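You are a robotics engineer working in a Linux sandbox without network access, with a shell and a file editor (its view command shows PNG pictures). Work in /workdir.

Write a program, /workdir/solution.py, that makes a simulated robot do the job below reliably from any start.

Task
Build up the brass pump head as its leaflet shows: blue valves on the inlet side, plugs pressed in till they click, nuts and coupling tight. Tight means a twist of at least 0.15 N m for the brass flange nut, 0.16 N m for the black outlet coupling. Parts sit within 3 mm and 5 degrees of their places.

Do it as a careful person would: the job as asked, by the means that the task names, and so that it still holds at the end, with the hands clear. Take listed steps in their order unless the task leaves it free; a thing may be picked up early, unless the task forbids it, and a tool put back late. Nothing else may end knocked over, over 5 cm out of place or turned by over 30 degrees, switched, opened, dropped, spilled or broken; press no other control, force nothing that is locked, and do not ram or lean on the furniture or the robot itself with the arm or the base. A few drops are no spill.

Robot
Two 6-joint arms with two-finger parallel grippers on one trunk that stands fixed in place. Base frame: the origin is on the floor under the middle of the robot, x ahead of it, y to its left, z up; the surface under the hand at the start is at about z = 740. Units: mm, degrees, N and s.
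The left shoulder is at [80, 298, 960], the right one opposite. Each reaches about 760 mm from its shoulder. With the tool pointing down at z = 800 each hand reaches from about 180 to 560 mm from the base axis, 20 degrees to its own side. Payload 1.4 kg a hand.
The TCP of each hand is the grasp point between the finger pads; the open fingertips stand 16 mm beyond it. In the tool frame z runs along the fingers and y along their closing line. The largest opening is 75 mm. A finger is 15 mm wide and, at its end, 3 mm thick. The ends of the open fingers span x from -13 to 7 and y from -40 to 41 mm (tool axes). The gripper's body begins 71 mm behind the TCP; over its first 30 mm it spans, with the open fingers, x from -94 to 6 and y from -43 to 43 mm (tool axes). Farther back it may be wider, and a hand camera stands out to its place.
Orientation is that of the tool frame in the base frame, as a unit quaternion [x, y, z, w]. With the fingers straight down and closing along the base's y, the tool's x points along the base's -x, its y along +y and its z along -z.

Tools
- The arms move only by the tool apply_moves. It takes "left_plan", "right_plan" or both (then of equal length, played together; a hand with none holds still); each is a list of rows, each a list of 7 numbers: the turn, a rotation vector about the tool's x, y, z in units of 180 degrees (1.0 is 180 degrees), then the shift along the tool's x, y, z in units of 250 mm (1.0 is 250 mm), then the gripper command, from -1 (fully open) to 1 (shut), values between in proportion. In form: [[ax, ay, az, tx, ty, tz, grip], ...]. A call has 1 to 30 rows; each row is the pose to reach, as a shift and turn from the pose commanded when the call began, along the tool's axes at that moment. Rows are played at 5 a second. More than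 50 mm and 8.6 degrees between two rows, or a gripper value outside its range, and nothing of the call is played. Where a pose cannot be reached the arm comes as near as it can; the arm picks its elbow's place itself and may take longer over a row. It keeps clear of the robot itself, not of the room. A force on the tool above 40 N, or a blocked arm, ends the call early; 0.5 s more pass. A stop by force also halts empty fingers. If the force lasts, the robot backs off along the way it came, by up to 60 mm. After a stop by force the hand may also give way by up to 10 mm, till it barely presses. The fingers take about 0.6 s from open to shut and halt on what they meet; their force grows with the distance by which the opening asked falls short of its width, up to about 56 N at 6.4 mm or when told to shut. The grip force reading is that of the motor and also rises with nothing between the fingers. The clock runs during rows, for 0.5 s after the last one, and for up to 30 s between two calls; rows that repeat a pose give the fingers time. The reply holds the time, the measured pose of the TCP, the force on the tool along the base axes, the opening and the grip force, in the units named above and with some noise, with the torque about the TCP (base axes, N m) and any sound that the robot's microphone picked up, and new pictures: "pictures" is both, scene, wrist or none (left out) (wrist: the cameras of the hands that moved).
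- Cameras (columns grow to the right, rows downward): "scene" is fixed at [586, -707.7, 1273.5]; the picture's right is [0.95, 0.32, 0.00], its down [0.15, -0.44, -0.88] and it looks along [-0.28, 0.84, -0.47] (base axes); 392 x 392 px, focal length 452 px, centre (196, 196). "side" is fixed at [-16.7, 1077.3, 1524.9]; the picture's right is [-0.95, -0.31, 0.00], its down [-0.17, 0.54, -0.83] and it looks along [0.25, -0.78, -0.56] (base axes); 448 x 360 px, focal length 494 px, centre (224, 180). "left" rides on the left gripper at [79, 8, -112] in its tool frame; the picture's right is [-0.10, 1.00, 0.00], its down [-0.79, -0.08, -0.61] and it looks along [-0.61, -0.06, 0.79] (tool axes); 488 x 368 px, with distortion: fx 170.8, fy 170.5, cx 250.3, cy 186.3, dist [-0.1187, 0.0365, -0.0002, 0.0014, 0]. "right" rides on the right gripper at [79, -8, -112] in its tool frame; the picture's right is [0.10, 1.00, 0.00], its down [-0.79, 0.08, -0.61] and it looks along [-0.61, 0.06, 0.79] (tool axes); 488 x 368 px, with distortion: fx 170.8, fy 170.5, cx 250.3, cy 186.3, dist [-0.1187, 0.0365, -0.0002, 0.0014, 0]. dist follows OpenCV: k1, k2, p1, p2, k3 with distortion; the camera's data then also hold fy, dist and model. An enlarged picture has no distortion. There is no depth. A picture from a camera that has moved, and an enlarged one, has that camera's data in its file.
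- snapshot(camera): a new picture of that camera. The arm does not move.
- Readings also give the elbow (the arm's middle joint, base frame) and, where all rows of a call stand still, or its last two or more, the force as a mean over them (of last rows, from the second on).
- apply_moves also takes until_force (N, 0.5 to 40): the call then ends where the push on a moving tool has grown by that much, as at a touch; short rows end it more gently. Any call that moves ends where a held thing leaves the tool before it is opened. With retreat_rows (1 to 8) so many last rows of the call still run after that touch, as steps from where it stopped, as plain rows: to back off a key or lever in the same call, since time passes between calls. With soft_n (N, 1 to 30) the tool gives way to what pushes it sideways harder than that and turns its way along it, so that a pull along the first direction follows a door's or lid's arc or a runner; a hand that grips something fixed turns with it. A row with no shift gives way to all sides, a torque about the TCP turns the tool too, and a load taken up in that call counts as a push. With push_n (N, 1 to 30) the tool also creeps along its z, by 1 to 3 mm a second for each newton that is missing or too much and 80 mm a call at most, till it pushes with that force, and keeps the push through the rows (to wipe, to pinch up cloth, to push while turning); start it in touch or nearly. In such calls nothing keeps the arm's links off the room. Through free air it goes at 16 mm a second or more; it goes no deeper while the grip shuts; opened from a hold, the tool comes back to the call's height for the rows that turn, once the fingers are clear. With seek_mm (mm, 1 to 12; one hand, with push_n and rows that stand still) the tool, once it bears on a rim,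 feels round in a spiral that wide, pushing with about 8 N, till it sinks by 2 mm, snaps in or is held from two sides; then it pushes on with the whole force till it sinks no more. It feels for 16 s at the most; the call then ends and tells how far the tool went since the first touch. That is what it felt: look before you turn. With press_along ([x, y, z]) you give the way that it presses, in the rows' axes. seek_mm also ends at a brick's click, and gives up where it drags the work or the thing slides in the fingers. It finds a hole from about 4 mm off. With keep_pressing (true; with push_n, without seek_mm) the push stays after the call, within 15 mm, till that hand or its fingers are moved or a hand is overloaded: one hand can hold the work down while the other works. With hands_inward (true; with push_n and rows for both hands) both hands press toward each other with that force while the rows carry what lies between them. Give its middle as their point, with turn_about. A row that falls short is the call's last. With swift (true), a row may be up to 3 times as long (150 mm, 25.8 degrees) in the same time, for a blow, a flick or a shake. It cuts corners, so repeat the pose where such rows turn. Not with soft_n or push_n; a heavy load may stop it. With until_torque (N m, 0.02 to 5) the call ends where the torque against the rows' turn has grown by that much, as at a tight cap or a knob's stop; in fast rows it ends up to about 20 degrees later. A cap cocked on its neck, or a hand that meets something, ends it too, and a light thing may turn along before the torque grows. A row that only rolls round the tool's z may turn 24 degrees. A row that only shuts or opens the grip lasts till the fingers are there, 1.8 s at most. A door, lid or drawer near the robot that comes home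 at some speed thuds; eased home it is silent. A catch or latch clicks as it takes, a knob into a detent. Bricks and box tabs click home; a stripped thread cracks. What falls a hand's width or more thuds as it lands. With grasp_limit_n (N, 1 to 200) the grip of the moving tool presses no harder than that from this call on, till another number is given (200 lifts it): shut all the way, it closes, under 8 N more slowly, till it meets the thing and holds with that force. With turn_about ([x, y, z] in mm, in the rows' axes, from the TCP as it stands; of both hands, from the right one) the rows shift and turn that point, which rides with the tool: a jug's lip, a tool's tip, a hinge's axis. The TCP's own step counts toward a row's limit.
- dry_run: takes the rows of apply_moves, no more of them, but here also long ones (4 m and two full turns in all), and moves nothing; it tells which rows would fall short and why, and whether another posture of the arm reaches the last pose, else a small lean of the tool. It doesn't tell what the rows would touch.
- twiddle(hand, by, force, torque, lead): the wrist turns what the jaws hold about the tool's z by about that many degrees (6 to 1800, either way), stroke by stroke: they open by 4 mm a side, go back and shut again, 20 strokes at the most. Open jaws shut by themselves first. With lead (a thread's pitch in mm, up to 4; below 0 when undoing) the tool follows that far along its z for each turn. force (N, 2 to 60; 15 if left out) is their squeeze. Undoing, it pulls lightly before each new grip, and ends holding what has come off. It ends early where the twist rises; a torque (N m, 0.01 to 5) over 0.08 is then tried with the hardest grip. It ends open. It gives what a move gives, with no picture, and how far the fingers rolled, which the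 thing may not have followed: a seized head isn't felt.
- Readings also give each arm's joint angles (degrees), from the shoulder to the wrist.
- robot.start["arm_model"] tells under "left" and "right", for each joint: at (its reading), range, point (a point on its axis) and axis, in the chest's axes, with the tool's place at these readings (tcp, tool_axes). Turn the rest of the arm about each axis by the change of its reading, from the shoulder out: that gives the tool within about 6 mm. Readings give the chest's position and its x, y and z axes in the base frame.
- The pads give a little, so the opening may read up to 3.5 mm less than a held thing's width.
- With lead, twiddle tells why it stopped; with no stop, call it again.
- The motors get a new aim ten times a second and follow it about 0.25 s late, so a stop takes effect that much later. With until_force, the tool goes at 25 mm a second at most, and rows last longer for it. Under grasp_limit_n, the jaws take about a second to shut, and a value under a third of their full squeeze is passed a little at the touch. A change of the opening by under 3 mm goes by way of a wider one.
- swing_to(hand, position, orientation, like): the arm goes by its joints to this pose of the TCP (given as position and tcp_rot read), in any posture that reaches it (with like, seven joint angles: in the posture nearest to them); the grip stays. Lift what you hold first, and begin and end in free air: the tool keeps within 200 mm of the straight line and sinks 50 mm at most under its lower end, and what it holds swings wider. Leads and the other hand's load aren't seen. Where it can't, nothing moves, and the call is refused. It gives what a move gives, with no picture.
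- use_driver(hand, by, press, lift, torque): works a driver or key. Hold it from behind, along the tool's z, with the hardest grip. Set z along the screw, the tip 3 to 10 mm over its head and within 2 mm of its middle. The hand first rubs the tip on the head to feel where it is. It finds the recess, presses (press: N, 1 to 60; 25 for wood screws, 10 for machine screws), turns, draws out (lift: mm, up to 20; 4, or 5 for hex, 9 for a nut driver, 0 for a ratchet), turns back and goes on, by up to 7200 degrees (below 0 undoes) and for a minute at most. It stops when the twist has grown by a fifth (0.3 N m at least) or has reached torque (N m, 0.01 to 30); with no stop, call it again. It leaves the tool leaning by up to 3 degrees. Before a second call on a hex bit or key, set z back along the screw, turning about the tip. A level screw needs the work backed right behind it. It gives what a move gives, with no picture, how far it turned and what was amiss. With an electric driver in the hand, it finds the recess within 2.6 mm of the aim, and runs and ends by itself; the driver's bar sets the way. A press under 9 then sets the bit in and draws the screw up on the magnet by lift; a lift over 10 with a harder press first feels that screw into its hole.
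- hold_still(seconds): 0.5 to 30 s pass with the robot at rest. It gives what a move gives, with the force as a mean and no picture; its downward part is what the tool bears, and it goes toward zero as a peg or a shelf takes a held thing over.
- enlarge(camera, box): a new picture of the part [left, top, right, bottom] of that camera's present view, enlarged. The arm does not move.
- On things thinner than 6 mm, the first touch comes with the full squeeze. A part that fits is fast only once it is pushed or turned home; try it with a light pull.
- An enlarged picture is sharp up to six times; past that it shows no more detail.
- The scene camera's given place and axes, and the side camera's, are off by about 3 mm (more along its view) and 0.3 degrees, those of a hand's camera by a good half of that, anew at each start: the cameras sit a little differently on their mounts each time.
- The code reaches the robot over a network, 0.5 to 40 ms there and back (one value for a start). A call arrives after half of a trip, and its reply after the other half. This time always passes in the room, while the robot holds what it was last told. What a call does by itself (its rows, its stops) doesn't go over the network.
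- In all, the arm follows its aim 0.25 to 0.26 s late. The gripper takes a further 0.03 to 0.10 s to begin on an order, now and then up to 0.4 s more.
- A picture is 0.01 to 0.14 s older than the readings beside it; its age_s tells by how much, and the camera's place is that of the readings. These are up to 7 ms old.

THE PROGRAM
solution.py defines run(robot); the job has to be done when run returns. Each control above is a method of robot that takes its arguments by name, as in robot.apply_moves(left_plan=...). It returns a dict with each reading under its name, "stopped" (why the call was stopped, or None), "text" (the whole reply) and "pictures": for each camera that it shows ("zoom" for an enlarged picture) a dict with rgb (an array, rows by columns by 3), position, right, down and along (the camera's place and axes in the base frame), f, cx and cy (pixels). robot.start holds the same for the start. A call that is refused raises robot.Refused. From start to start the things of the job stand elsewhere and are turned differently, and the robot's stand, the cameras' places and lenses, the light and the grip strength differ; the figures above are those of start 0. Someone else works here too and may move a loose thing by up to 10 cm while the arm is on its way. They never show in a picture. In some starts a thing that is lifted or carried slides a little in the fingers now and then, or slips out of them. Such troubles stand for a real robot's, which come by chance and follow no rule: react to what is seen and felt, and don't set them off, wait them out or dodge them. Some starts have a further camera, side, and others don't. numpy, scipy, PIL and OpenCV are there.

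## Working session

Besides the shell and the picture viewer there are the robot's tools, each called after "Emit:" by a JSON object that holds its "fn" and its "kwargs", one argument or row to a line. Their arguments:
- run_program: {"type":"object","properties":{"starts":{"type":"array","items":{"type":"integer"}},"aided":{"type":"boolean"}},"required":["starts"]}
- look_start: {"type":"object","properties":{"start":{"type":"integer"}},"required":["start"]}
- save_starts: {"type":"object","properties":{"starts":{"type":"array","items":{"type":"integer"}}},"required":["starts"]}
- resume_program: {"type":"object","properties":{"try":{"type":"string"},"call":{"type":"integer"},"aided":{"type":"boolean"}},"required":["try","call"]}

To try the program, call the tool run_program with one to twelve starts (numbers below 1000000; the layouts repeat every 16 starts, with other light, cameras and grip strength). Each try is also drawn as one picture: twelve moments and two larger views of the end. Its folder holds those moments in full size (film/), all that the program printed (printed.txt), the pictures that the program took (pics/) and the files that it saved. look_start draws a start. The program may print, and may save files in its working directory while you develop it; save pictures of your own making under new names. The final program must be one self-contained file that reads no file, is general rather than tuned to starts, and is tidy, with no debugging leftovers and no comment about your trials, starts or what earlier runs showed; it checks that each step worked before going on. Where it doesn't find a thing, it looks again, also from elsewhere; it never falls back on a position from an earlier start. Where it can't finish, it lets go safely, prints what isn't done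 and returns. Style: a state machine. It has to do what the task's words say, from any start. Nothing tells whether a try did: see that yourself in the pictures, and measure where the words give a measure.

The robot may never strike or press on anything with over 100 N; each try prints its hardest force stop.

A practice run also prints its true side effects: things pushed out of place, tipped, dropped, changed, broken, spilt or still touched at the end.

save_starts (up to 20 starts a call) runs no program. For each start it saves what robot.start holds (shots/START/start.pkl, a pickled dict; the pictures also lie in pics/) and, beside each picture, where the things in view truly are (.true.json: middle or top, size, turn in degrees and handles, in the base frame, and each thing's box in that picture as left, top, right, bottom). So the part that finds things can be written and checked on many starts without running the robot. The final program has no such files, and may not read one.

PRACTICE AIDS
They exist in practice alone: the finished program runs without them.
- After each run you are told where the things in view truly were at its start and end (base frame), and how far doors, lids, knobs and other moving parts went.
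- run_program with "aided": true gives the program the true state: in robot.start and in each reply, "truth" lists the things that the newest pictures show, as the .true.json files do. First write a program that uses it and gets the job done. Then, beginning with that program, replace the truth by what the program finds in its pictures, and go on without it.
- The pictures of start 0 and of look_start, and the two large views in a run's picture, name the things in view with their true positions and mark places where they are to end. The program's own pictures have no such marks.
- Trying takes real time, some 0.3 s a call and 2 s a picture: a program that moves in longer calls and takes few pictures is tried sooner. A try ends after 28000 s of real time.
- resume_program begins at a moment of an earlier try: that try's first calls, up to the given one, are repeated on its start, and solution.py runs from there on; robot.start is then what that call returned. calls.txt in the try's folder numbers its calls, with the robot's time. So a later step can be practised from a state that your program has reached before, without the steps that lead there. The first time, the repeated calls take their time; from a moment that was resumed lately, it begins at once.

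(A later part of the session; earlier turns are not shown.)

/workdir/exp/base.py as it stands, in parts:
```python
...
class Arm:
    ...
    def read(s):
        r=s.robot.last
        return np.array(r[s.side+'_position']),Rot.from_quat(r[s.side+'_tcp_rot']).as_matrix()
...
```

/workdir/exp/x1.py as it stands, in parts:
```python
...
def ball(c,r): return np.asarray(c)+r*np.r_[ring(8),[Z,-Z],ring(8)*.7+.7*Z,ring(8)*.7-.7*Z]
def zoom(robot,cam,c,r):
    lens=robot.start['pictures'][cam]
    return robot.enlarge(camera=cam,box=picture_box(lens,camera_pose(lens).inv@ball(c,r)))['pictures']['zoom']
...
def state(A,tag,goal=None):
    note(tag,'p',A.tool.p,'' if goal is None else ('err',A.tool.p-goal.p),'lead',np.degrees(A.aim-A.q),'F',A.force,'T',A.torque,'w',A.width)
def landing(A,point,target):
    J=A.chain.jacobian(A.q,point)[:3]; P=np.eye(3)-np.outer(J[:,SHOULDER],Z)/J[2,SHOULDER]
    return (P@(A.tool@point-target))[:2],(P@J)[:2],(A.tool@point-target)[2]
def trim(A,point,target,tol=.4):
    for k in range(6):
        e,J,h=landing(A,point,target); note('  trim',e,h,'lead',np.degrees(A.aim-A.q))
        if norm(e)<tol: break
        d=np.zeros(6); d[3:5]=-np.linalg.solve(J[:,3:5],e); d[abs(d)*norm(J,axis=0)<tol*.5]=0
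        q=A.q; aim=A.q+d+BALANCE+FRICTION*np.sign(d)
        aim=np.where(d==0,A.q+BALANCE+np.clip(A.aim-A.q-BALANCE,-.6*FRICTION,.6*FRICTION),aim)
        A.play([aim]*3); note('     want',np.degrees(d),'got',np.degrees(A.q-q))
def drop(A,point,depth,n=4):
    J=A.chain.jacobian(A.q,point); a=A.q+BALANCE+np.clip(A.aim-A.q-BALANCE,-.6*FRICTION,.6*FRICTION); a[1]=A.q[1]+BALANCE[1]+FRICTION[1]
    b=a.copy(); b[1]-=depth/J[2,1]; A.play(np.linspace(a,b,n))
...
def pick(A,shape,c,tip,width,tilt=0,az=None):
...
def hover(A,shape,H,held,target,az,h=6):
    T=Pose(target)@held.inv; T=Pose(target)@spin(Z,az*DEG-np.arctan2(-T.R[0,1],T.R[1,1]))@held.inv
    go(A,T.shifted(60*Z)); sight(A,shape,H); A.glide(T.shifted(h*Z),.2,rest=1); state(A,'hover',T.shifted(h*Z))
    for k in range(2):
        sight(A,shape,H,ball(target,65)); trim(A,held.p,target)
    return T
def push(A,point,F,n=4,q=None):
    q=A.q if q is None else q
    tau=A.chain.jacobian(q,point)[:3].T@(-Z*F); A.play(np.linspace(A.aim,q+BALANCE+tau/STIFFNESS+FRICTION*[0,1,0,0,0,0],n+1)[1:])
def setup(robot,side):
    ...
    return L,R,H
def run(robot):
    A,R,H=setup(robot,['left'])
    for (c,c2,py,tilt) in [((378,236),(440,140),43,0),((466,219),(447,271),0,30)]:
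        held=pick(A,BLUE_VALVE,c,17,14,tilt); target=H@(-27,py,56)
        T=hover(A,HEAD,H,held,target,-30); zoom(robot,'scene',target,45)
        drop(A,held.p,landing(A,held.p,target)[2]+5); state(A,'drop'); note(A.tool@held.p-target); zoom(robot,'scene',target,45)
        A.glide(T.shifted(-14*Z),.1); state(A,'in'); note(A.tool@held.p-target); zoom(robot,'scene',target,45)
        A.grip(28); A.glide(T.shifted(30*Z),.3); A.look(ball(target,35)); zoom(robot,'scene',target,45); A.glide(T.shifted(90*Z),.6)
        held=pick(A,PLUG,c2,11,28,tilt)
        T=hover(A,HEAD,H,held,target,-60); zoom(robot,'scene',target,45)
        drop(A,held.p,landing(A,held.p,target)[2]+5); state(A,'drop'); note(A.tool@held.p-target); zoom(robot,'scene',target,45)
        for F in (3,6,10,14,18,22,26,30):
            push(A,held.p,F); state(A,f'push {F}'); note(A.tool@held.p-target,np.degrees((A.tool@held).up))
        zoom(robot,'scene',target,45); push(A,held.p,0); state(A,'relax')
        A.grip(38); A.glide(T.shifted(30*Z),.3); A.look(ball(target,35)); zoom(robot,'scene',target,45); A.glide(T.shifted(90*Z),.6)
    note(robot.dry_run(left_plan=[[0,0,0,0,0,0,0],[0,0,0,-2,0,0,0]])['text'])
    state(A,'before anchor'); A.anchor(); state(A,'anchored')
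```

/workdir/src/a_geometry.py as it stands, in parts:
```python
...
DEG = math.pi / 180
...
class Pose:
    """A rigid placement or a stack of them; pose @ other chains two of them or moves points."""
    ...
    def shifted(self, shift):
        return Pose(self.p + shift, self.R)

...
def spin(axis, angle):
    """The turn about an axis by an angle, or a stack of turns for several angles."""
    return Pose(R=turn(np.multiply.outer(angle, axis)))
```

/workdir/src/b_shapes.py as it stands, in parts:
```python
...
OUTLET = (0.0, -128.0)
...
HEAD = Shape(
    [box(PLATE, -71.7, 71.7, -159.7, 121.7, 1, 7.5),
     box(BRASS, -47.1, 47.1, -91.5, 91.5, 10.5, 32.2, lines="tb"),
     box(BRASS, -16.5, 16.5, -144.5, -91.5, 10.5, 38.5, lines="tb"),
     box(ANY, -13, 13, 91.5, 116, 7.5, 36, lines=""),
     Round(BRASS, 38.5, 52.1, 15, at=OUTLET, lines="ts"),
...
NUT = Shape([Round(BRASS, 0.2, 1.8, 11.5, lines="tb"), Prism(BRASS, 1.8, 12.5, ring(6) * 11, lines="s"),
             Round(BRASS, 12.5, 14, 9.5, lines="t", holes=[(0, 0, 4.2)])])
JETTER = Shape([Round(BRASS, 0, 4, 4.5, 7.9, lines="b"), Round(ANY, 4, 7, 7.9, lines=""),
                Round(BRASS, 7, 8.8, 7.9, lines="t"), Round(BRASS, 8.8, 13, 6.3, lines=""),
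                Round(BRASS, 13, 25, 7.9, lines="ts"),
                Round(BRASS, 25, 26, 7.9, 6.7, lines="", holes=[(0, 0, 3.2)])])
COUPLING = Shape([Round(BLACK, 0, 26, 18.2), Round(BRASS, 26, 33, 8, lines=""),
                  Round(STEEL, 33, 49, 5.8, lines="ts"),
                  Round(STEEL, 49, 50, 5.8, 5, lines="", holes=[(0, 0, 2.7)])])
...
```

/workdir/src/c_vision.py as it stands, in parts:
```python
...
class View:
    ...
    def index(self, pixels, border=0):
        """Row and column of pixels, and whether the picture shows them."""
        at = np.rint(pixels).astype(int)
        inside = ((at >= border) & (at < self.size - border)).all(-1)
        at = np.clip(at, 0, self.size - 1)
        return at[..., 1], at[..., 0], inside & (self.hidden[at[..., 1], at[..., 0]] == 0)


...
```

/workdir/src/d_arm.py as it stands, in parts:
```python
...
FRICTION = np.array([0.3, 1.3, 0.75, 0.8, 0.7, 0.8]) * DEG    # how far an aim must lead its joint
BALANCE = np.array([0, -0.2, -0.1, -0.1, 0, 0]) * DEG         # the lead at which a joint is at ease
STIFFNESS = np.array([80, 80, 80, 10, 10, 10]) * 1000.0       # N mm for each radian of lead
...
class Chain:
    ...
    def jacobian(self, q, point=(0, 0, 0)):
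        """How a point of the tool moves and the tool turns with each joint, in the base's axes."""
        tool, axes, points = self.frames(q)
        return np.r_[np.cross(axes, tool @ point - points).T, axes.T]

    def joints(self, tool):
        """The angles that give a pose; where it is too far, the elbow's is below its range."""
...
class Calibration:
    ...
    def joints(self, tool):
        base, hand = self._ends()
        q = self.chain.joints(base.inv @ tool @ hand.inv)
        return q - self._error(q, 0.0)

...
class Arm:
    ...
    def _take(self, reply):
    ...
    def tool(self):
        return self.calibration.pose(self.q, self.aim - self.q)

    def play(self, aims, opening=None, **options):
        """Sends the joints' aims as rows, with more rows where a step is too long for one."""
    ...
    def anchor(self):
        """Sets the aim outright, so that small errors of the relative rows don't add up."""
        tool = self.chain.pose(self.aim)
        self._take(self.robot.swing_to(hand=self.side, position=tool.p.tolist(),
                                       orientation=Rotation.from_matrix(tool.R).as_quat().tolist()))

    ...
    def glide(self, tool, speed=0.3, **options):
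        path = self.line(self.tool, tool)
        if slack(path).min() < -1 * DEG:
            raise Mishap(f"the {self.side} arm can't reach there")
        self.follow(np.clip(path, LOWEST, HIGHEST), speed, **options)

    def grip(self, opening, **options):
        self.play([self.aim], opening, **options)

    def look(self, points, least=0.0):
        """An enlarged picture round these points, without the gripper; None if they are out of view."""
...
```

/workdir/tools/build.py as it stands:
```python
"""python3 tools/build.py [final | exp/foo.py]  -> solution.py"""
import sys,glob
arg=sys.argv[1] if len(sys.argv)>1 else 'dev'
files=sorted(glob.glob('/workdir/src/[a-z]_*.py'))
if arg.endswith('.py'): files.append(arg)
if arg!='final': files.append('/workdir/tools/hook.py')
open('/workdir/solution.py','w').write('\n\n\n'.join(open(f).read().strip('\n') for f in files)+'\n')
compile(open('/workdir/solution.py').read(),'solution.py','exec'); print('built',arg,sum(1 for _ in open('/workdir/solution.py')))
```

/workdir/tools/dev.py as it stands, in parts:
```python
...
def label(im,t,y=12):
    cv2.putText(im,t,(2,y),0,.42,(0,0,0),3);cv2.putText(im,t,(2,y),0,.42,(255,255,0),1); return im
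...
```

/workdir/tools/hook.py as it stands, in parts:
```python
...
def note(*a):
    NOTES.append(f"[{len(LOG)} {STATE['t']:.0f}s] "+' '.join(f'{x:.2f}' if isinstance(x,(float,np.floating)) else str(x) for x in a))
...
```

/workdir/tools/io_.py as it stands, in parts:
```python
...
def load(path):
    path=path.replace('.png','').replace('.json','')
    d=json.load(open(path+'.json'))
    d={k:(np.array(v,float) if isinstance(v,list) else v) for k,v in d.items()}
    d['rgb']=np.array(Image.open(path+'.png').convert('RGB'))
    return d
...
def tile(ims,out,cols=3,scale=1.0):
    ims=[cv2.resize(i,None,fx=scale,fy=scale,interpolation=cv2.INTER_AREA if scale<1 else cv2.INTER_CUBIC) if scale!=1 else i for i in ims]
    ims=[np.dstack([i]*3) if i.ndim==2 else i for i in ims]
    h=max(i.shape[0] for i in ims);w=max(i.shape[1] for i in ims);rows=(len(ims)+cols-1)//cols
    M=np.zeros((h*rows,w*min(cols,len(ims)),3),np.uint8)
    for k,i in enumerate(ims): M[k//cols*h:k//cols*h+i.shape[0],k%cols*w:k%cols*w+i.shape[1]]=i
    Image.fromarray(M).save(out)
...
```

Emit:
{"fn": "run_program", "kwargs": {
  "starts": [2]
}}

```text
start 2: the program ran to its end; ended at 174 s after 156 calls; force stops 0; side effects: none; picture: runs/009_start2/film.png
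truly, at the start (base frame, mm): blue check valve middle [466.0, 219.0, 755.0], turned 26.0 degrees; blue check valve middle [235.0, 285.0, 755.0], turned 135.0 degrees; blue check valve middle [378.0, 236.0, 755.0], turned -166.0 degrees; black valve cover middle [220.0, -32.0, 756.0], turned -90.0 degrees; red check valve middle [544.0, 24.0, 755.0], turned 118.0 degrees; red check valve middle [211.0, 171.0, 755.0], turned -149.0 degrees; red check valve middle [514.0, -23.0, 755.0], turned 34.0 degrees; black valve cover middle [280.0, -32.0, 756.0], turned -90.0 degrees; large jetter middle [373.0, -221.0, 753.0], turned -180.0 degrees; valve plug middle [447.0, 271.0, 750.0], turned -100.0 degrees; valve plug middle [519.0, -92.0, 750.0], turned -154.0 degrees; valve plug middle [177.0, 37.0, 750.0], turned 2.0 degrees; brass flange nut middle [314.0, -221.0, 747.0], turned -67.0 degrees; brass flange nut middle [259.0, -162.0, 747.0], turned 101.0 degrees; valve plug middle [440.0, 140.0, 750.0], turned 112.0 degrees; valve plug middle [219.0, 101.0, 750.0], turned -44.0 degrees
truly, at the end (base frame, mm): blue check valve middle [378.0, -17.0, 789.0], turned 11.0 degrees; blue check valve middle [235.0, 285.0, 755.0], turned 135.0 degrees; blue check valve middle [379.0, 26.0, 789.0], turned 175.0 degrees; black valve cover middle [220.0, -32.0, 756.0], turned -90.0 degrees; red check valve middle [544.0, 24.0, 755.0], turned 118.0 degrees; red check valve middle [211.0, 171.0, 755.0], turned -149.0 degrees; red check valve middle [514.0, -23.0, 755.0], turned 34.0 degrees; black valve cover middle [280.0, -32.0, 756.0], turned -90.0 degrees; large jetter middle [373.0, -221.0, 753.0], turned -180.0 degrees; valve plug middle [378.0, -17.0, 798.0], turned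 -155.0 degrees; valve plug middle [519.0, -92.0, 750.0], turned -154.0 degrees; valve plug middle [177.0, 37.0, 750.0], turned 2.0 degrees; brass flange nut middle [314.0, -221.0, 747.0], turned -67.0 degrees; brass flange nut middle [259.0, -162.0, 747.0], turned 101.0 degrees; valve plug middle [378.0, 26.0, 798.0], turned 77.0 degrees; valve plug middle [219.0, 101.0, 750.0], turned -44.0 degrees
calls 156 sim 174 real 255 cpu 6
```

```bash
cd /workdir && cat > tools/show.py <<'E'
"""./py tools/show.py RUN first last [cols] [size] [cam]: enlarged pictures of a run with their fits"""
from dev import *
d=glob.glob('runs/'+sys.argv[1]+'*')[0]; a,b=int(sys.argv[2]),int(sys.argv[3]); cols=int(sys.argv[4]) if len(sys.argv)>4 else 5; size=int(sys.argv[5]) if len(sys.argv)>5 else 320
only=sys.argv[6].split(',') if len(sys.argv)>6 else None
st,LOG,FITS=pickle.load(open(d+'/log.pkl','rb')); fs=sorted(glob.glob(d+'/pics/*zoom.png'),key=lambda f:int(os.path.basename(f).split('_')[0])); ims=[]
Zs=[l for l in LOG if l['name']=='enlarge']
for l,f in zip(Zs,fs[len(fs)-len(Zs):]):
    F=[x for x in FITS if x['n']==l['n']]
    if not a<=l['n']<=b or (only and l['kw']['camera'] not in only and not any(x['name'] in only for x in F) and str(l['n']) not in only): continue
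    im=np.array(Image.open(f).convert('RGB')); k=size/max(im.shape[:2]); im=cv2.resize(((im/255.)**.75*255).astype(np.uint8),None,fx=k,fy=k,interpolation=cv2.INTER_AREA if k<1 else cv2.INTER_CUBIC)
    F=sorted(F,key=lambda x:-x['support'])[:3]
    for x,c in list(zip(F,[(0,255,255),(255,0,255),(255,128,0)]))[::-1]:
        for p in x['pix']:
            u=((p+.5)*k-.5).round().astype(int)
            if 0<=u[0]<im.shape[1] and 0<=u[1]<im.shape[0]: im[u[1],u[0]]=c
    ims.append(label(im,f"{l['n']} "+' '.join(f"{x['name'][:5]} {x['support']:.2f}" for x in F)))
tile(ims,'view/a.png',cols)
E
cat runs/009_start2/notes.txt | cut -c1-210 | head -95; tail -22 runs/009_start2/notes.txt | cut -c1-400; ./py tools/show.py 009 1 92 6 280
```

```text
[1 0s] head 0.77 [405.38 -15.74 740.  ]
[5 9s] sight 0.78 575 [-0.42  4.9   2.14]
[7 12s] sight 0.76 1189 [-0.7  -0.33 -0.24]
[9 15s] sight 0.77 1081 [ 0.85  1.06 -0.69]
[11 20s] over p [377.35 235.56 806.34] ('err', array([-0.65, -0.44, -1.66])) lead [ 0.28  0.8   0.52 -0.63  0.68 -0.64] F [ 0.1 -1.5  3.2] T [ 0.1   0.04 -0.04] w 39.00
[12 20s] look 0.93 0.80 298 [378.09 238.67 739.59] 0.34
[13 22s] down p [377.42 237.64 772.42] ('err', array([-0.67, -1.03, -0.17])) lead [ 0.4   1.12  0.39 -0.61 -0.57  0.29] F [ 0.2 -0.8  2.8] T [-0.05  0.1   0.06] w 39.00
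[14 23s] shut p [377.6  237.92 772.21]  lead [ 0.41  1.14  0.33 -0.48 -0.47  0.29] F [ 0.7 -2.1  3.7] T [0.01 0.03 0.07] w 12.40
[16 25s] inhand 0.56 0.78 187 [-0.31 -1.2  33.94] [ 0.09 -1.2   1.11] [0.6  0.71 0.  ] [0.19 0.1  0.53 0.34 0.39 2.  ]
[19 29s] sight 0.77 1150 [0.59 0.31 0.32]
[20 31s] hover p [378.89  26.96 836.96] ('err', array([ 0.65, -1.27,  1.01])) lead [ 0.01  1.31  0.4  -0.37  0.63  0.63] F [-0.8  0.8  2.6] T [0.11 0.03 0.06] w 12.40
[21 31s] sight 0.73 743 [-0.29  0.6  -0.18]
[21 31s]   trim [-1.13  0.9 ] 6.78 lead [-0.01  1.3   0.42 -0.34  0.63  0.55]
[22 33s]      want [ 0.    0.    0.   -0.29  0.    0.  ] got [ 0.01 -0.07  0.1  -0.41 -0.01 -0.08]
[22 33s]   trim [-0.12  0.05] 6.27 lead [-0.03  0.65  0.25 -0.78  0.43  0.56]
[23 33s] sight 0.74 748 [ 0.2  -0.03  0.08]
[23 33s]   trim [ 0.35 -0.39] 6.25 lead [-0.01  0.58  0.36 -0.78  0.43  0.52]
[24 34s]      want [0.  0.  0.  0.1 0.  0. ] got [-0.1  -0.04  0.26  0.03  0.   -0.03]
[24 34s]   trim [-0.83 -0.94] 5.45 lead [0.08 0.62 0.09 0.78 0.42 0.51]
[25 35s]      want [ 0.    0.    0.    0.   -0.36  0.  ] got [ 0.12 -0.01 -0.02  0.09 -0.21  0.1 ]
[25 35s]   trim [-0.36  0.58] 5.70 lead [-0.04  0.59  0.1   0.29 -0.85  0.38]
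[26 36s]      want [ 0.    0.    0.   -0.13  0.06  0.  ] got [-0.08  0.02  0.01 -0.2   0.19 -0.1 ]
[26 36s]   trim [-0.57 -0.23] 5.44 lead [ 0.04  0.56  0.09 -0.83  0.57  0.48]
[27 37s]      want [ 0.    0.    0.   -0.05 -0.16  0.  ] got [ 0.11  0.    0.   -0.5  -0.17  0.09]
[27 37s]   trim [ 2.14 -1.13] 5.10 lead [-0.08  0.56  0.09 -0.46 -0.69  0.38]
[28 38s]      want [0.   0.   0.   0.47 0.15 0.  ] got [-0.04 -0.04  0.08  0.6   0.28  0.01]
[28 38s]   trim [-0.28  0.31] 5.42 lead [-0.04  0.6   0.01  0.57  0.58  0.38]
[29 40s]      want [ 0.    0.    0.   -0.08  0.    0.  ] got [-0.06  0.04 -0.06 -0.13 -0.07 -0.01]
[31 41s] drop p [377.78  27.4  826.34]  lead [ 0.07  1.29  0.   -0.21  0.44  0.38] F [-2.7  1.9  1.5] T [0.03 0.   0.01] w 12.40
[31 41s] [-0.61 -0.78 -3.61]
[33 42s] in p [378.46  27.21 817.64]  lead [ 0.02  1.42  0.36 -0.5  -0.49 -0.57] F [-0.4  0.3  2.6] T [-0.03  0.1  -0.05] w 12.40
[33 42s] [  0.46  -1.15 -12.3 ]
[41 51s] over p [440.47 138.4  803.55] ('err', array([ 0.47, -1.6 ,  1.55])) lead [ 0.27  1.36  0.44 -0.52  0.53 -0.61] F [-1.  -0.1  3.7] T [ 0.1   0.05 -0.05] w 53.40
[42 51s] look 0.97 0.68 192 [441.28 142.68 739.39] 0.40
[43 53s] down p [441.4  140.24 767.88] ('err', array([ 0.12, -2.44,  1.49])) lead [ 0.4   1.44  0.28 -0.38 -0.7   0.38] F [-2.  -0.1  3.1] T [-0.02  0.06  0.07] w 53.40
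[44 54s] shut p [440.61 141.25 765.81]  lead [ 0.31  1.15  0.27 -0.4  -0.7   0.38] F [-0.7 -0.9  3.4] T [-0.02  0.    0.02] w 26.40
[46 56s] inhand 0.73 0.43 154 [ 0.84 -1.02 25.85] [-0.49 -1.02 -2.62] [ 0.42  0.25 -0.01] [0.3  0.17 0.35 0.38 0.35 2.  ]
[49 60s] sight 0.72 814 [ 0.09  0.27 -0.06]
[50 62s] hover p [380.19  27.15 829.77] ('err', array([ 0.93, -0.25,  1.9 ])) lead [-0.26  1.44  0.38 -0.49 -0.63 -0.39] F [0.3 1.2 2.6] T [-0.02  0.09 -0.03] w 26.40
[51 62s] sight 0.68 530 [ 0.02 -0.05 -0.35]
[51 62s]   trim [-0.3   1.75] 7.93 lead [-0.36  1.46  0.45 -0.49 -0.68 -0.51]
[52 64s]      want [ 0.    0.    0.   -0.29  0.32  0.  ] got [-0.05 -0.01  0.03 -0.32  0.37 -0.03]
[52 64s]   trim [-0.38 -0.14] 7.30 lead [-0.13  0.59  0.32 -0.87  0.65 -0.45]
[53 65s]      want [ 0.    0.    0.    0.   -0.11  0.  ] got [ 0.04 -0.02  0.13 -0.06 -0.21 -0.1 ]
[53 65s]   trim [-0.41  0.09] 6.87 lead [-0.16  0.6   0.19 -0.52 -0.59 -0.36]
[54 66s]      want [ 0.    0.    0.   -0.08 -0.06  0.  ] got [-0.04  0.    0.06 -0.04 -0.08 -0.1 ]
[54 66s]   trim [-0.86 -0.  ] 6.61 lead [-0.12  0.58  0.13 -0.94 -0.68 -0.25]
[55 67s]      want [ 0.    0.    0.   -0.13 -0.18  0.  ] got [ 0.03  0.01  0.01 -0.   -0.01  0.  ]
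[55 67s]   trim [-0.58  0.35] 6.52 lead [-0.16  0.57  0.12 -1.03 -0.86 -0.26]
[56 68s]      want [ 0.    0.    0.   -0.14  0.    0.  ] got [-0.03  0.01  0.   -0.    0.01 -0.  ]
[56 68s]   trim [-0.69  0.22] 6.45 lead [-0.13  0.56  0.12 -1.03 -0.43 -0.26]
[57 69s]      want [ 0.    0.    0.   -0.14 -0.09  0.  ] got [0. 0. 0. 0. 0. 0.]
[58 69s] sight 0.68 533 [ 0.17 -0.07 -0.01]
[58 69s]   trim [0.09 0.42] 6.66 lead [-0.2   0.58  0.13 -1.   -0.84 -0.36]
[59 70s]      want [ 0.    0.    0.   -0.04  0.11  0.  ] got [-0.09  0.04  0.02  0.04  0.27 -0.  ]
[59 70s]   trim [-0.88 -0.27] 6.31 lead [-0.09  0.54  0.11 -0.98  0.54 -0.35]
[60 72s]      want [ 0.    0.    0.   -0.1  -0.24  0.  ] got [-0.01 -0.01  0.03 -0.06 -0.19 -0.  ]
[60 72s]   trim [-1.05 -0.69] 6.21 lead [-0.07  0.55  0.08 -0.94 -0.74 -0.35]
[61 73s]      want [ 0.    0.    0.   -0.07 -0.36  0.  ] got [-0.03  0.02 -0.03  0.06 -0.13 -0.09]
[61 73s]   trim [-1.18 -0.55] 6.18 lead [-0.05  0.52  0.11 -1.02 -0.94 -0.26]
[62 74s]      want [ 0.    0.    0.   -0.1  -0.36  0.  ] got [ 0.09 -0.01  0.    0.01  0.   -0.  ]
[62 74s]   trim [-0.52  0.26] 6.26 lead [-0.14  0.54  0.11 -1.01 -1.06 -0.26]
[63 75s]      want [ 0.    0.    0.   -0.11  0.    0.  ] got [-0.08  0.   -0.   -0.   -0.01  0.  ]
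[63 75s]   trim [-0.93 -0.26] 6.28 lead [-0.06  0.53  0.11 -1.01 -0.41 -0.26]
[64 76s]      want [ 0.    0.    0.   -0.11 -0.24  0.  ] got [ 0.07 -0.    0.03 -0.07  0.01 -0.  ]
[66 78s] drop p [378.35  26.78 819.36]  lead [-0.03  1.44 -0.   -0.34 -0.42 -0.26] F [-1.6  1.5  3.4] T [0.03 0.1  0.02] w 26.40
[66 78s] [-1.04 -0.6  -2.51]
[68 79s] push 3 p [378.29  26.69 815.12]  lead [-0.    1.4   0.33 -0.28  0.09 -0.  ] F [ 1.  -0.5  2.7] T [0.03 0.07 0.03] w 26.40
[68 79s] [-1.16 -0.62 -6.74] [ 0.45 -0.19 57.29]
[69 80s] push 6 p [378.14  26.73 813.81]  lead [-0.01  2.64  0.8  -1.1   0.27 -0.01] F [-4.5  4.   6.3] T [-0.01  0.01 -0.01] w 26.40
[69 80s] [-1.37 -0.57 -8.05] [ 0.57 -0.23 57.29]
[70 82s]    >> apply_moves heard: snap
[70 82s] push 10 p [377.79  26.45 812.68]  lead [ 0.02  3.85  1.35 -1.86  0.48 -0.  ] F [-4.3  2.4 12. ] T [ 0.19  0.23 -0.04] w 26.40
[70 82s] [-1.76 -0.85 -9.17] [ 0.66 -0.23 57.29]
[71 83s] push 14 p [377.67  25.92 811.48]  lead [ 0.06  4.96  2.   -2.61  0.81 -0.  ] F [-3.6  4.  15. ] T [ 0.07  0.11 -0.07] w 26.40
[71 83s] [ -1.87  -1.35 -10.38] [ 0.63 -0.29 57.29]
[72 84s] push 18 p [377.84  26.14 810.66]  lead [-0.01  6.2   2.53 -3.41  0.93 -0.1 ] F [-2.4  3.  19.7] T [ 0.11  0.03 -0.09] w 26.40
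[72 84s] [ -1.73  -1.15 -11.2 ] [ 0.72 -0.25 57.29]
[73 86s] push 22 p [377.72  26.4  810.05]  lead [-0.01  7.34  3.18 -4.32  1.23  0.01] F [-2.9  2.9 24.4] T [ 0.    0.02 -0.01] w 26.40
[73 86s] [ -1.9   -0.85 -11.81] [ 0.81 -0.33 57.29]
[74 87s] push 26 p [377.15  25.87 809.36]  lead [ 0.06  8.29  4.08 -5.43  1.43 -0.07] F [-1.1  1.9 27.8] T [-0.06 -0.11 -0.09] w 26.40
[74 87s] [ -2.56  -1.3  -12.49] [ 1.02 -0.5  57.28]
[75 88s] push 30 p [375.28  28.56 803.68]  lead [-0.03  9.08  3.96 -6.02  1.68  0.04] F [-2.2  1.6 29.6] T [-0.07 -0.02 -0.08] w 26.40
[75 88s] [ -4.72   1.67 -18.15] [ 1.66 -1.11 57.26]
[77 90s] relax p [378.66  26.31 812.91]  lead [-0.05  2.12  0.46 -0.55  0.18 -0.1 ] F [-4.6  4.2  5.3] T [-0.08 -0.15 -0.08] w 26.20
[84 98s] over p [459.16 218.34 808.92] ('err', array([-1.45, -1.74, -0.43])) lead [ 0.4   0.95  0.81 -1.31  0.59 -0.6 ] F [-0.7 -1.5  3.6] T [ 0.1   0.12 -0.02] w 38.20
[85 98s] look 0.92 0.80 303 [465.89 222.11 739.91] 0.19
[86 101s] down p [458.68 222.45 773.9 ] ('err', array([-1.81, -0.73, -0.36])) lead [ 0.37  1.06  0.65 -1.26  0.06  0.37] F [-0.1 -0.4  3.3] T [0.01 0.12 0.05] w 38.20
[87 102s] shut p [459.13 222.34 773.95]  lead [ 0.37  1.05  0.62 -1.08  0.06  0.37] F [ 0.3 -1.6  3.8] T [0.03 0.11 0.05] w 12.30
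[89 103s] inhand 0.55 0.74 248 [11.46 -1.07 31.94] [ 0.88 -1.07 -1.14] [ 0.32 -0.31 -0.18] [0.26 0.1  0.25 0.35 0.48 1.84]
[92 108s] sight 0.74 1179 [ 0.1  -0.09 -0.36]
[93 110s] hover p [373.3  -11.66 836.25] ('err', array([-0.66,  0.71,  0.76])) lead [-0.23  1.16  0.68 -1.17 -0.82  0.45] F [ 0.4 -0.2  2.7] T [0.02 0.15 0.  ] w 12.40
[94 110s] sight 0.70 802 [ 0.36 -0.21 -0.19]
[94 110s]   trim [-0.91  2.35] 6.81 lead [-0.33  1.07  0.86 -1.21 -0.89  0.46]
[95 112s]      want [ 0.    0.    0.   -0.57  0.27  0.  ] got [-0.1  -0.09  0.14 -0.17  0.32  0.01]
[140 158s] [-0.95  0.04 -6.73] [ 0.7  -0.02 57.29]
[141 159s] push 6 p [376.07 -10.86 815.53]  lead [-0.07  2.83  1.18  2.83 -0.47 -0.09] F [-0.4  0.6  6.6] T [0.02 0.07 0.04] w 26.80
[141 159s] [-0.96  0.38 -7.6 ] [ 0.77 -0.08 57.29]
[142 160s]    >> apply_moves heard: snap
[142 160s] push 10 p [375.23 -10.74 813.47]  lead [ 0.03  3.96  1.94  4.87 -0.66  0.02] F [-0.9  0.9 10.2] T [-0.06 -0.07  0.07] w 26.80
[142 160s] [-1.86  0.59 -9.68] [ 0.9  -0.25 57.29]
[143 162s] push 14 p [374.45  -9.68 812.33]  lead [-0.02  5.33  2.83  6.4  -1.03  0.13] F [-2.   0.9 15.9] T [-0.03 -0.02  0.05] w 26.80
[143 162s] [ -2.77   1.74 -10.84] [ 1.19 -0.45 57.28]
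[144 163s] push 18 p [373.01  -9.77 811.32]  lead [ 0.08  6.56  3.64  8.24 -1.34  0.05] F [-1.7  1.8 21.5] T [-0.07 -0.06  0.01] w 26.80
[144 163s] [ -4.31   1.74 -11.87] [ 1.37 -0.64 57.28]
[145 164s] push 22 p [371.61  -6.6  807.75]  lead [-0.08  7.58  4.22  9.92 -1.66  0.07] F [-2.8  1.9 23. ] T [-0.18 -0.22  0.05] w 26.80
[145 164s] [ -5.94   5.14 -15.48] [ 1.9  -1.13 57.25]
[146 166s] push 26 p [369.5   -6.41 804.14]  lead [ 0.08  8.58  5.17 11.47 -1.96  0.1 ] F [-1.7  1.  26.3] T [-0.11 -0.12  0.02] w 26.80
[146 166s] [ -8.24   5.5  -19.11] [ 2.27 -1.49 57.23]
[147 167s] push 30 p [369.4   -5.68 803.32]  lead [-0.03 10.12  5.95 12.8  -2.36  0.14] F [-1.3  0.9 30.8] T [-0.11 -0.04  0.07] w 26.80
[147 167s] [ -8.42   6.26 -19.95] [ 2.44 -1.53 57.22]
[149 168s] relax p [376.92 -10.98 814.56]  lead [-0.09  2.16  0.51  0.52 -0.   -0.  ] F [-3.4  3.1  7.8] T [ 0.06 -0.21  0.06] w 26.80
[150 170s]    >> apply_moves left hand out of reach, approached as far as the arm can: row 1 (row 1: the arm can't take that pose from this posture; short by 0.0 mm and 3.0 degrees)
[155 173s]    >> dry_run left hand would fall short: row 2 (row 2: the arm can't take that pose from this posture; short by 355.0 mm and 0.0 degrees; no clear posture reaches the last pose from here)
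[155 173s] left hand would fall short: row 2 (row 2: the arm can't take that pose from this posture; short by 355.0 mm and 0.0 degrees; no clear posture reaches the last pose from here)
[155 173s] before anchor p [371.98  -7.05 917.1 ]  lead [ 0.03  3.1  -7.84  7.2   0.5  -0.58] F [ 0.  -0.3 -4.1] T [-0.05 -0.12 -0.04] w 37.80
[156 174s] anchored p [381.52 -15.62 936.58]  lead [-0.03  1.4  -1.01  2.13  0.42 -0.59] F [-4.9  3.8 -1.9] T [-0.03 -0.14 -0.01] w 37.80
```

View /workdir/view/a.png

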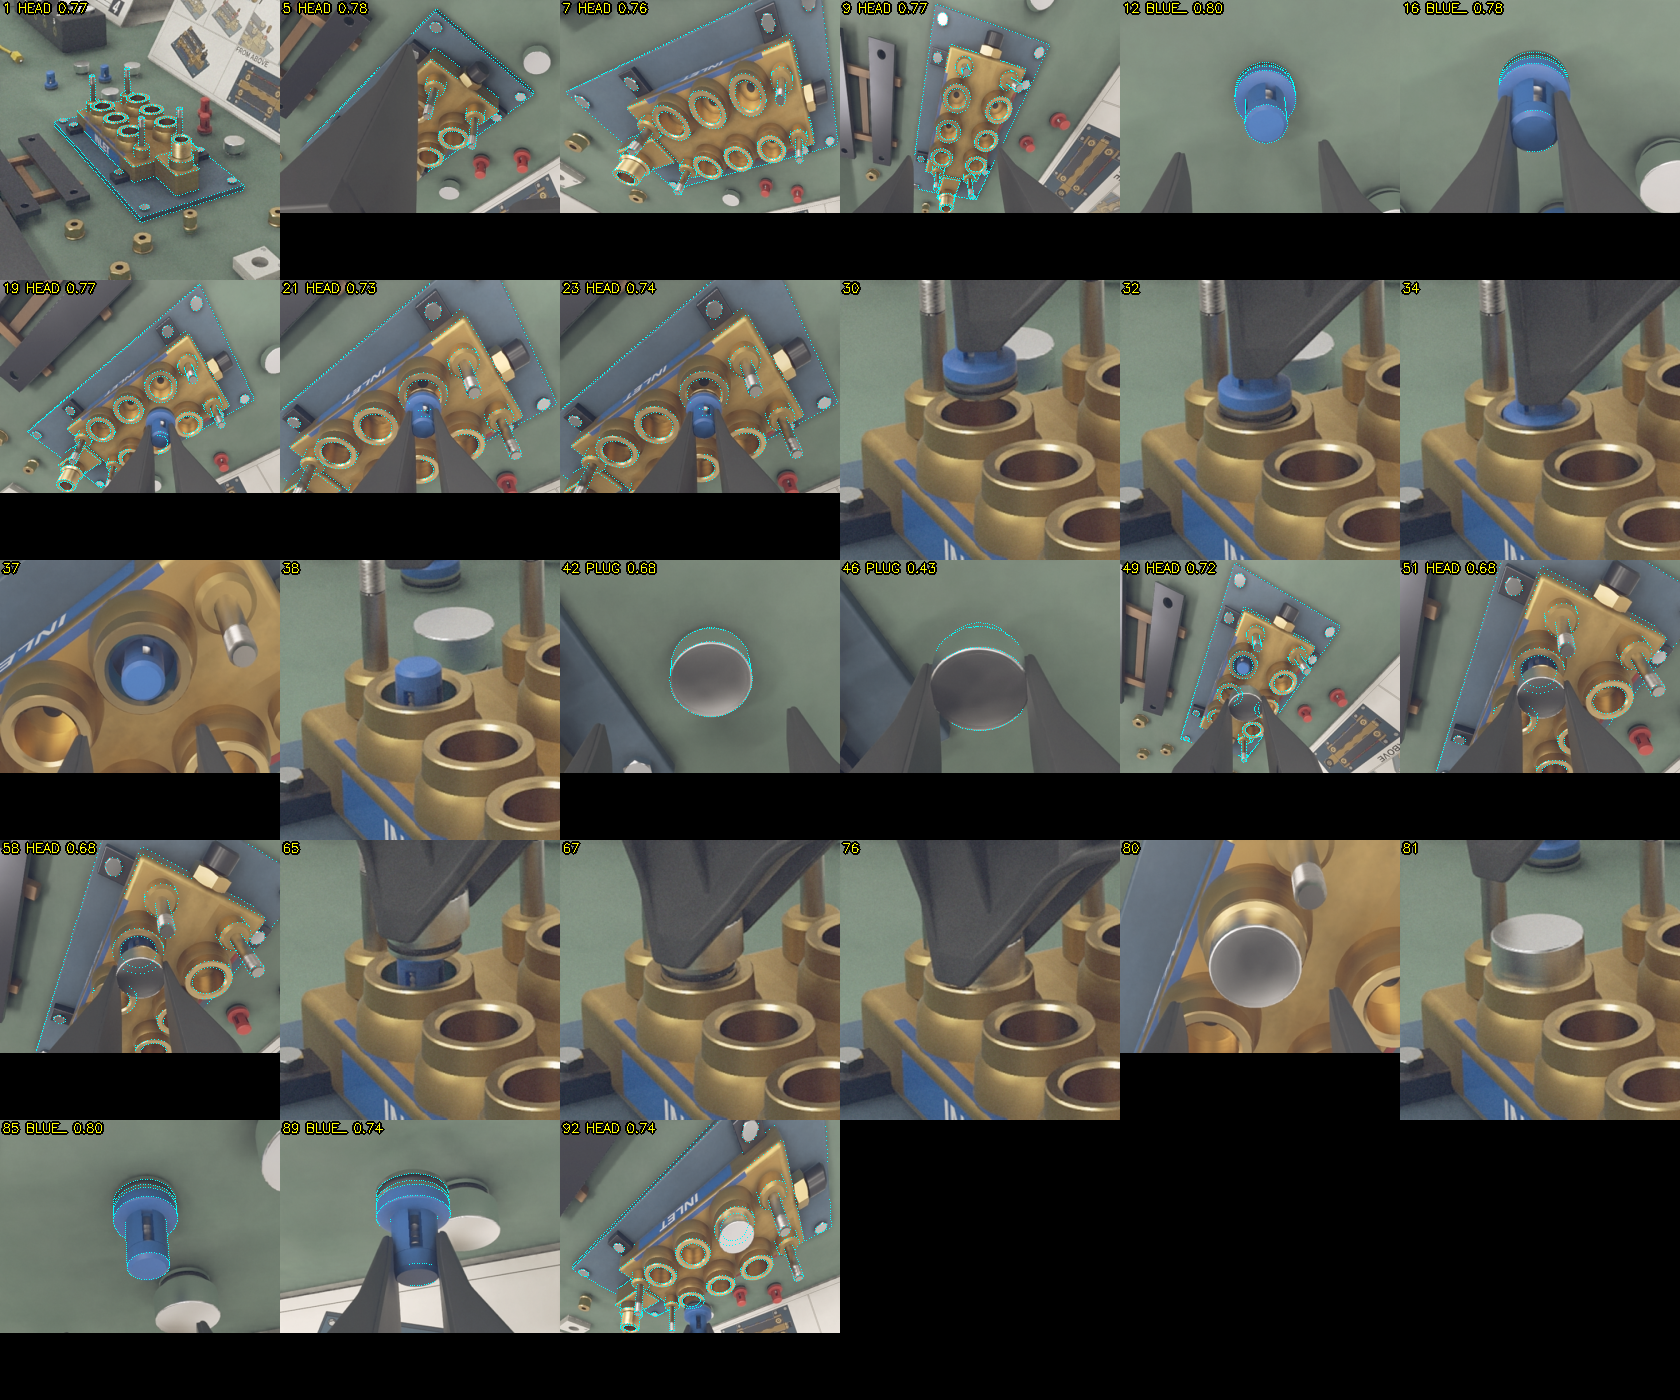

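```bash
cd /workdir
sed -n 95,125p runs/009_start2/notes.txt | cut -c1-200; cat > /tmp/t.py <<'E'
from dev import *
st,LOG,F=pickle.load(open('runs/009_start2/log.pkl','rb'))
print([k for k in LOG[69]['rep']],LOG[69]['rep'].get('heard'))
for l in LOG[138:]:
    if 'left_plan' in l['kw'] and 'left_position' in l['rep']: print(l['n'],l['rep']['t'],l['rep']['left_joint angles'],l['rep']['left_position'],len(l['kw']['left_plan']),np.array(l['kw']['left_plan'][-1])*[180,180,180,250,250,250,1],l['rep']['left_finger_force'],round(l['dt'],1))
print(np.mean([l['dt'] for l in LOG if l['name']=='enlarge']))
E
./py /tmp/t.py
```

```text
[95 112s]      want [ 0.    0.    0.   -0.57  0.27  0.  ] got [-0.1  -0.09  0.14 -0.17  0.32  0.01]
[95 112s]   trim [-2.32  1.06] 6.67 lead [-0.08  0.67  0.21 -1.3   0.64  0.45]
[96 113s]      want [ 0.    0.    0.   -0.59 -0.29  0.  ] got [ 0.08  0.    0.01 -0.7  -0.19 -0.1 ]
[96 113s]   trim [ 0.  -0.7] 7.51 lead [-0.16  0.58  0.2  -0.8  -0.8   0.55]
[97 114s]      want [ 0.    0.    0.    0.12 -0.14  0.  ] got [-0.09 -0.02  0.08 -0.01 -0.4   0.  ]
[97 114s]   trim [ 0.54 -0.6 ] 7.63 lead [-0.07  0.6   0.13  0.83 -0.43  0.48]
[98 115s]      want [0.  0.  0.  0.2 0.  0. ] got [0.09 0.01 0.01 0.01 0.11 0.1 ]
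[98 115s]   trim [1.01 0.01] 7.43 lead [-0.15  0.57  0.12  0.9  -0.53  0.38]
[99 116s]      want [0.   0.   0.   0.18 0.22 0.  ] got [-0.08  0.01 -0.01  0.09  0.19  0.  ]
[99 116s]   trim [ 0.25 -0.27] 7.31 lead [-0.07  0.56  0.13  0.79  0.72  0.38]
[100 116s] sight 0.70 829 [-0.01  0.49 -0.04]
[100 116s]   trim [1.4  0.51] 7.25 lead [-0.15  0.46  0.27  0.77  0.73  0.34]
[101 117s]      want [0.   0.   0.   0.16 0.4  0.  ] got [-0.11 -0.08  0.15 -0.02  0.11 -0.04]
[101 117s]   trim [-0.35 -0.3 ] 7.09 lead [-0.04  0.55  0.12  0.88  0.98  0.38]
[102 118s]      want [ 0.    0.    0.    0.   -0.13  0.  ] got [ 0.17 -0.    0.01  0.01 -0.12  0.01]
[102 118s]   trim [0.47 0.79] 6.97 lead [-0.21  0.55  0.11  0.37 -0.71  0.38]
[103 120s]      want [ 0.    0.    0.   -0.05  0.25  0.  ] got [-0.11 -0.03  0.01 -0.08  0.2   0.  ]
[103 120s]   trim [-0.37  0.16] 7.13 lead [-0.07  0.58  0.1  -0.87  0.75  0.38]
[104 121s]      want [ 0.    0.    0.   -0.09  0.    0.  ] got [ 0.08  0.01 -0.03  0.07  0.11 -0.  ]
[104 121s]   trim [-0.24  0.45] 7.06 lead [-0.15  0.56  0.13 -1.07  0.31  0.38]
[105 122s]      want [ 0.    0.    0.   -0.12  0.    0.  ] got [-0.   -0.    0.03 -0.07 -0.    0.  ]
[105 122s]   trim [-0.15  0.36] 7.02 lead [-0.15  0.57  0.1  -0.95  0.31  0.38]
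[107 123s] drop p [372.98 -12.02 825.83]  lead [-0.05  1.17  0.06 -0.43  0.41  0.38] F [-3.2  2.9  2. ] T [0.07 0.06 0.06] w 12.40
[107 123s] [-1.39  0.61 -3.74]
[109 125s] in p [373.   -12.02 815.23]  lead [-0.01  1.07  0.55 -0.94 -0.74 -0.59] F [0.5 0.1 2.9] T [ 0.01  0.13 -0.11] w 12.40
[109 125s] [ -1.12   0.32 -14.28]
[117 133s] over p [439.87 272.12 802.07] ('err', array([-1.65,  0.71, -1.28])) lead [-0.24  0.98  0.43 -0.84 -0.56 -0.69] F [-0.1  0.3  2.9] T [-0.01  0.12 -0.1 ] w 53.40
[118 133s] look 0.94 0.65 284 [446.2  274.48 740.21] 0.16
[119 136s] down p [440.03 273.96 768.12] ('err', array([-0.68, -0.94, -0.44])) lead [ 0.3   0.88  1.01 -1.54  0.58  0.53] F [ 0.2 -1.5  3.5] T [0.03 0.08 0.08] w 53.40
[120 137s] shut p [440.09 273.81 767.88]  lead [ 0.28  0.87  0.87 -1.26  0.49  0.53] F [ 0.5 -0.7  3. ] T [0.02 0.12 0.08] w 26.80
[122 138s] inhand 0.66 0.58 259 [ 8.9  -0.9  26.05] [ 0.47 -0.9  -1.25] [ 0.2  -0.52 -0.11] [0.27 0.08 0.16 0.26 0.18 1.84]
['stopped', 'text', 't', 'left_position', 'left_tcp_rot', 'left_wrist_force', 'left_ft_torque', 'left_width', 'left_finger_force', 'left_joint angles', 'left_elbow', 'right_position', 'right_tcp_rot', 'right_wrist_force', 'right_ft_torque', 'right_width', 'right_finger_force', 'right_joint angles', 'right_elbow', "left joints allow a turn about the tool's z of", 'chest position', 'chest axes', 'heard', 'pictures'] snap
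140 157.5 [44.0, 31.0, 0.0, 105.5, 14.3, 81.8, -14.5] [373.7, -20.3, 819.8] 4 [ 0.15  3.38 -0.11 18.59 -1.08  4.35  1.  ] 51.2 2.7
141 158.9 [43.9, 31.1, 0.0, 105.5, 14.3, 81.8, -14.6] [373.9, -19.8, 818.8] 4 [ 0.53  3.12 -0.52 17.86 -2.29  6.02  1.  ] 50.7 2.4
142 160.2 [43.9, 31.3, 0.0, 105.6, 14.2, 81.9, -14.6] [373.5, -19.4, 816.6] 4 [ 0.72  4.03 -0.5  22.02 -3.38  6.25  1.  ] 51.3 2.2
143 161.5 [43.9, 31.4, 0.0, 105.6, 14.4, 81.9, -14.5] [372.6, -18.4, 815.4] 4 [ 0.68  4.07 -0.49 21.98 -3.81  7.22  1.  ] 51.3 2.2
144 162.9 [44.0, 31.5, 0.0, 105.6, 14.5, 81.9, -14.5] [371.4, -18.1, 814.4] 4 [ 0.73  4.05 -0.59 21.15 -3.73  6.22  1.  ] 50.7 2.1
145 164.2 [43.9, 31.8, 0.0, 105.9, 14.7, 81.9, -14.5] [369.5, -15.5, 810.7] 4 [ 0.72  3.95 -0.36 20.16 -4.04  6.42  1.  ] 50.8 2.5
146 165.5 [44.0, 32.3, 0.0, 106.0, 14.7, 81.9, -14.5] [367.9, -14.8, 807.1] 4 [ 0.7   3.93 -0.48 20.61 -3.03  7.64  1.  ] 50.8 2.5
147 166.9 [44.0, 32.4, 0.0, 106.0, 14.7, 81.8, -14.5] [367.4, -14.3, 806.3] 4 [ 0.66  3.76 -0.28 18.61 -3.39  8.49  1.  ] 51.5 2.7
149 168.2 [43.9, 31.3, 0.0, 105.4, 14.1, 81.8, -14.5] [374.6, -20.3, 817.9] 4 [  -4.75  -27.46    3.25 -127.24   17.63  -81.56    1.  ] 51.1 2.6
150 169.6 [43.9, 31.1, 0.0, 105.4, 14.2, 81.9, -14.5] [375.0, -20.5, 819.2] 1 [ 0.    0.    0.    0.    0.    0.   -0.01] 0.1 1.9
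151 171.3 [43.8, 23.6, 0.0, 108.2, 15.3, 82.1, -15.0] [371.8, -15.5, 858.8] 5 [ -2.4   -5.01   1.85 -46.29   7.71 -58.84  -0.01] 0.0 1.6
154 173.0 [43.8, 17.7, 0.0, 101.6, 26.7, 81.8, -14.7] [370.1, -15.5, 921.3] 5 [  1.39  -0.44  -1.63 -31.1   -3.2  -52.42  -0.01] 0.0 1.5
0.6954747221686624
```

```bash
cd /workdir && python3 - <<'E'
s=open('exp/x1.py').read()
s=s[:s.index('def run(robot)')]
s=s.replace("def trim(A,point,target,tol=.4):\n    for k in range(6):","def trim(A,point,target,tol=.8):\n    for k in range(3):").replace("; note('     want',np.degrees(d),'got',np.degrees(A.q-q))","").replace("note('  trim',e,h,'lead',np.degrees(A.aim-A.q))","note('  trim',e,h)")
open('exp/x0.py','w').write(s)
s+='''
def relax(A): A.play([A.q+BALANCE]*2)
def stroke(A,target,ang,F,point):
    T=A.tool; n=math.ceil(abs(ang)/7.5); P=Pose(target)@spin(Z,-np.linspace(0,ang,n+1)*DEG)@Pose(-target)@T
    q=A.calibration.joints(P); d=np.gradient(q,axis=0)
    aims=[qq+BALANCE+FRICTION*np.clip(dd/(.15*DEG),-1,1)*[1,0,1,1,1,1]+FRICTION*[0,1,0,0,0,0]+A.chain.jacobian(qq,point)[:3].T@(-Z*F)/STIFFNESS for qq,dd in zip(q,d)]
    A.play(aims+aims[-1:])
def tw(A,robot,held,target,**kw):
    r=robot.twiddle(hand=A.side,**kw); A._take(r); A.aim=A.q; state(A,'twiddled'); note(A.tool@held.p-target,np.degrees(A.q)); zoom(robot,'scene',target,45); return r
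def run(robot):
    L,A,H=setup(robot,['right'])
    held=pick(A,JETTER,(373,-221),16,16); target=H@(*OUTLET,76)
    T=hover(A,HEAD,H,held,target,20)
    drop(A,held.p,landing(A,held.p,target)[2]+5); state(A,'drop'); note(A.tool@held.p-target)
    A.glide(T.shifted(-13*Z),.1); state(A,'in'); note(A.tool@held.p-target); zoom(robot,'scene',target,45)
    A.grip(28); A.glide(T.shifted(30*Z),.3); A.look(ball(target,35)); zoom(robot,'scene',target,45); A.glide(T.shifted(90*Z),.6)
    for shape,c,tip,w,target,tilt in ((NUT,(314,-221),4.5,19,H@(-27,-76,89),0),(COUPLING,(548,-313),12,36,H@(*OUTLET,76),6)):
        held=pick(A,shape,c,tip,w,tilt)
        T=hover(A,HEAD,H,held,target,110); zoom(robot,'scene',target,45)
        drop(A,held.p,landing(A,held.p,target)[2]+5); state(A,'drop'); note(A.tool@held.p-target); zoom(robot,'scene',target,45)
        for F in (2,4): push(A,held.p,F); state(A,f'push {F}'); note(A.tool@held.p-target,np.degrees((A.tool@held).up))
        for k in range(3):
            stroke(A,target,60,3,held.p); state(A,'stroke'); note(A.tool@held.p-target,np.degrees((A.tool@held).up)); zoom(robot,'scene',target,45)
        relax(A); A.grip(w+10); zoom(robot,'scene',target,45)
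        for k in range(3): tw(A,robot,held,target,by=360,force=30,torque=.25,lead=1.5)
        A.opening=w+10; A.glide(A.tool.shifted(50*Z)); A.anchor(); A.look(ball(target,35)); A.glide(A.tool.shifted(40*Z))
'''
open('exp/x2.py','w').write(s)
E
python3 tools/build.py exp/x2.py
```

```text
built exp/x2.py 901
```

Emit:
{"fn": "run_program", "kwargs": {
  "starts": [2]
}}

```text
start 2: the program ran to its end; ended at 54 s after 33 calls; force stops 0; side effects: none; picture: runs/010_start2/film.png
truly, at the start (base frame, mm): blue check valve middle [466.0, 219.0, 755.0], turned 26.0 degrees; blue check valve middle [235.0, 285.0, 755.0], turned 135.0 degrees; blue check valve middle [378.0, 236.0, 755.0], turned -166.0 degrees; black valve cover middle [220.0, -32.0, 756.0], turned -90.0 degrees; red check valve middle [544.0, 24.0, 755.0], turned 118.0 degrees; red check valve middle [211.0, 171.0, 755.0], turned -149.0 degrees; red check valve middle [514.0, -23.0, 755.0], turned 34.0 degrees; black valve cover middle [280.0, -32.0, 756.0], turned -90.0 degrees; large jetter middle [373.0, -221.0, 753.0], turned -180.0 degrees; valve plug middle [447.0, 271.0, 750.0], turned -100.0 degrees; valve plug middle [519.0, -92.0, 750.0], turned -154.0 degrees; valve plug middle [177.0, 37.0, 750.0], turned 2.0 degrees; brass flange nut middle [314.0, -221.0, 747.0], turned -67.0 degrees; brass flange nut middle [259.0, -162.0, 747.0], turned 101.0 degrees; valve plug middle [440.0, 140.0, 750.0], turned 112.0 degrees; valve plug middle [219.0, 101.0, 750.0], turned -44.0 degrees
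truly, at the end (base frame, mm): blue check valve middle [466.0, 219.0, 755.0], turned 26.0 degrees; blue check valve middle [235.0, 285.0, 755.0], turned 135.0 degrees; blue check valve middle [378.0, 236.0, 755.0], turned -166.0 degrees; black valve cover middle [220.0, -32.0, 756.0], turned -90.0 degrees; red check valve middle [544.0, 24.0, 755.0], turned 118.0 degrees; red check valve middle [211.0, 171.0, 755.0], turned -149.0 degrees; red check valve middle [514.0, -23.0, 755.0], turned 34.0 degrees; black valve cover middle [280.0, -32.0, 756.0], turned -90.0 degrees; large jetter middle [515.0, -198.0, 748.0], turned -3.0 degrees; valve plug middle [447.0, 271.0, 750.0], turned -100.0 degrees; valve plug middle [519.0, -92.0, 750.0], turned -154.0 degrees; valve plug middle [177.0, 37.0, 750.0], turned 2.0 degrees; brass flange nut middle [314.0, -221.0, 747.0], turned -67.0 degrees; brass flange nut middle [259.0, -162.0, 747.0], turned 101.0 degrees; valve plug middle [440.0, 140.0, 750.0], turned 112.0 degrees; valve plug middle [219.0, 101.0, 750.0], turned -44.0 degrees
Traceback (most recent call last):
  File "solution.py", line 896, in run
    try: _run(robot)
         ~~~~^^^^^^^
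  File "solution.py", line 851, in run
    A.grip(28); A.glide(T.shifted(30*Z),.3); A.look(ball(target,35)); zoom(robot,'scene',target,45); A.glide(T.shifted(90*Z),.6)
                ~~~~~~~^^^^^^^^^^^^^^^^^^^^
  File "solution.py", line 682, in glide
    raise Mishap(f"the {self.side} arm can't reach there")
<run_path>.Mishap: the right arm can't reach there

calls 33 sim 54 real 75 cpu 2
```

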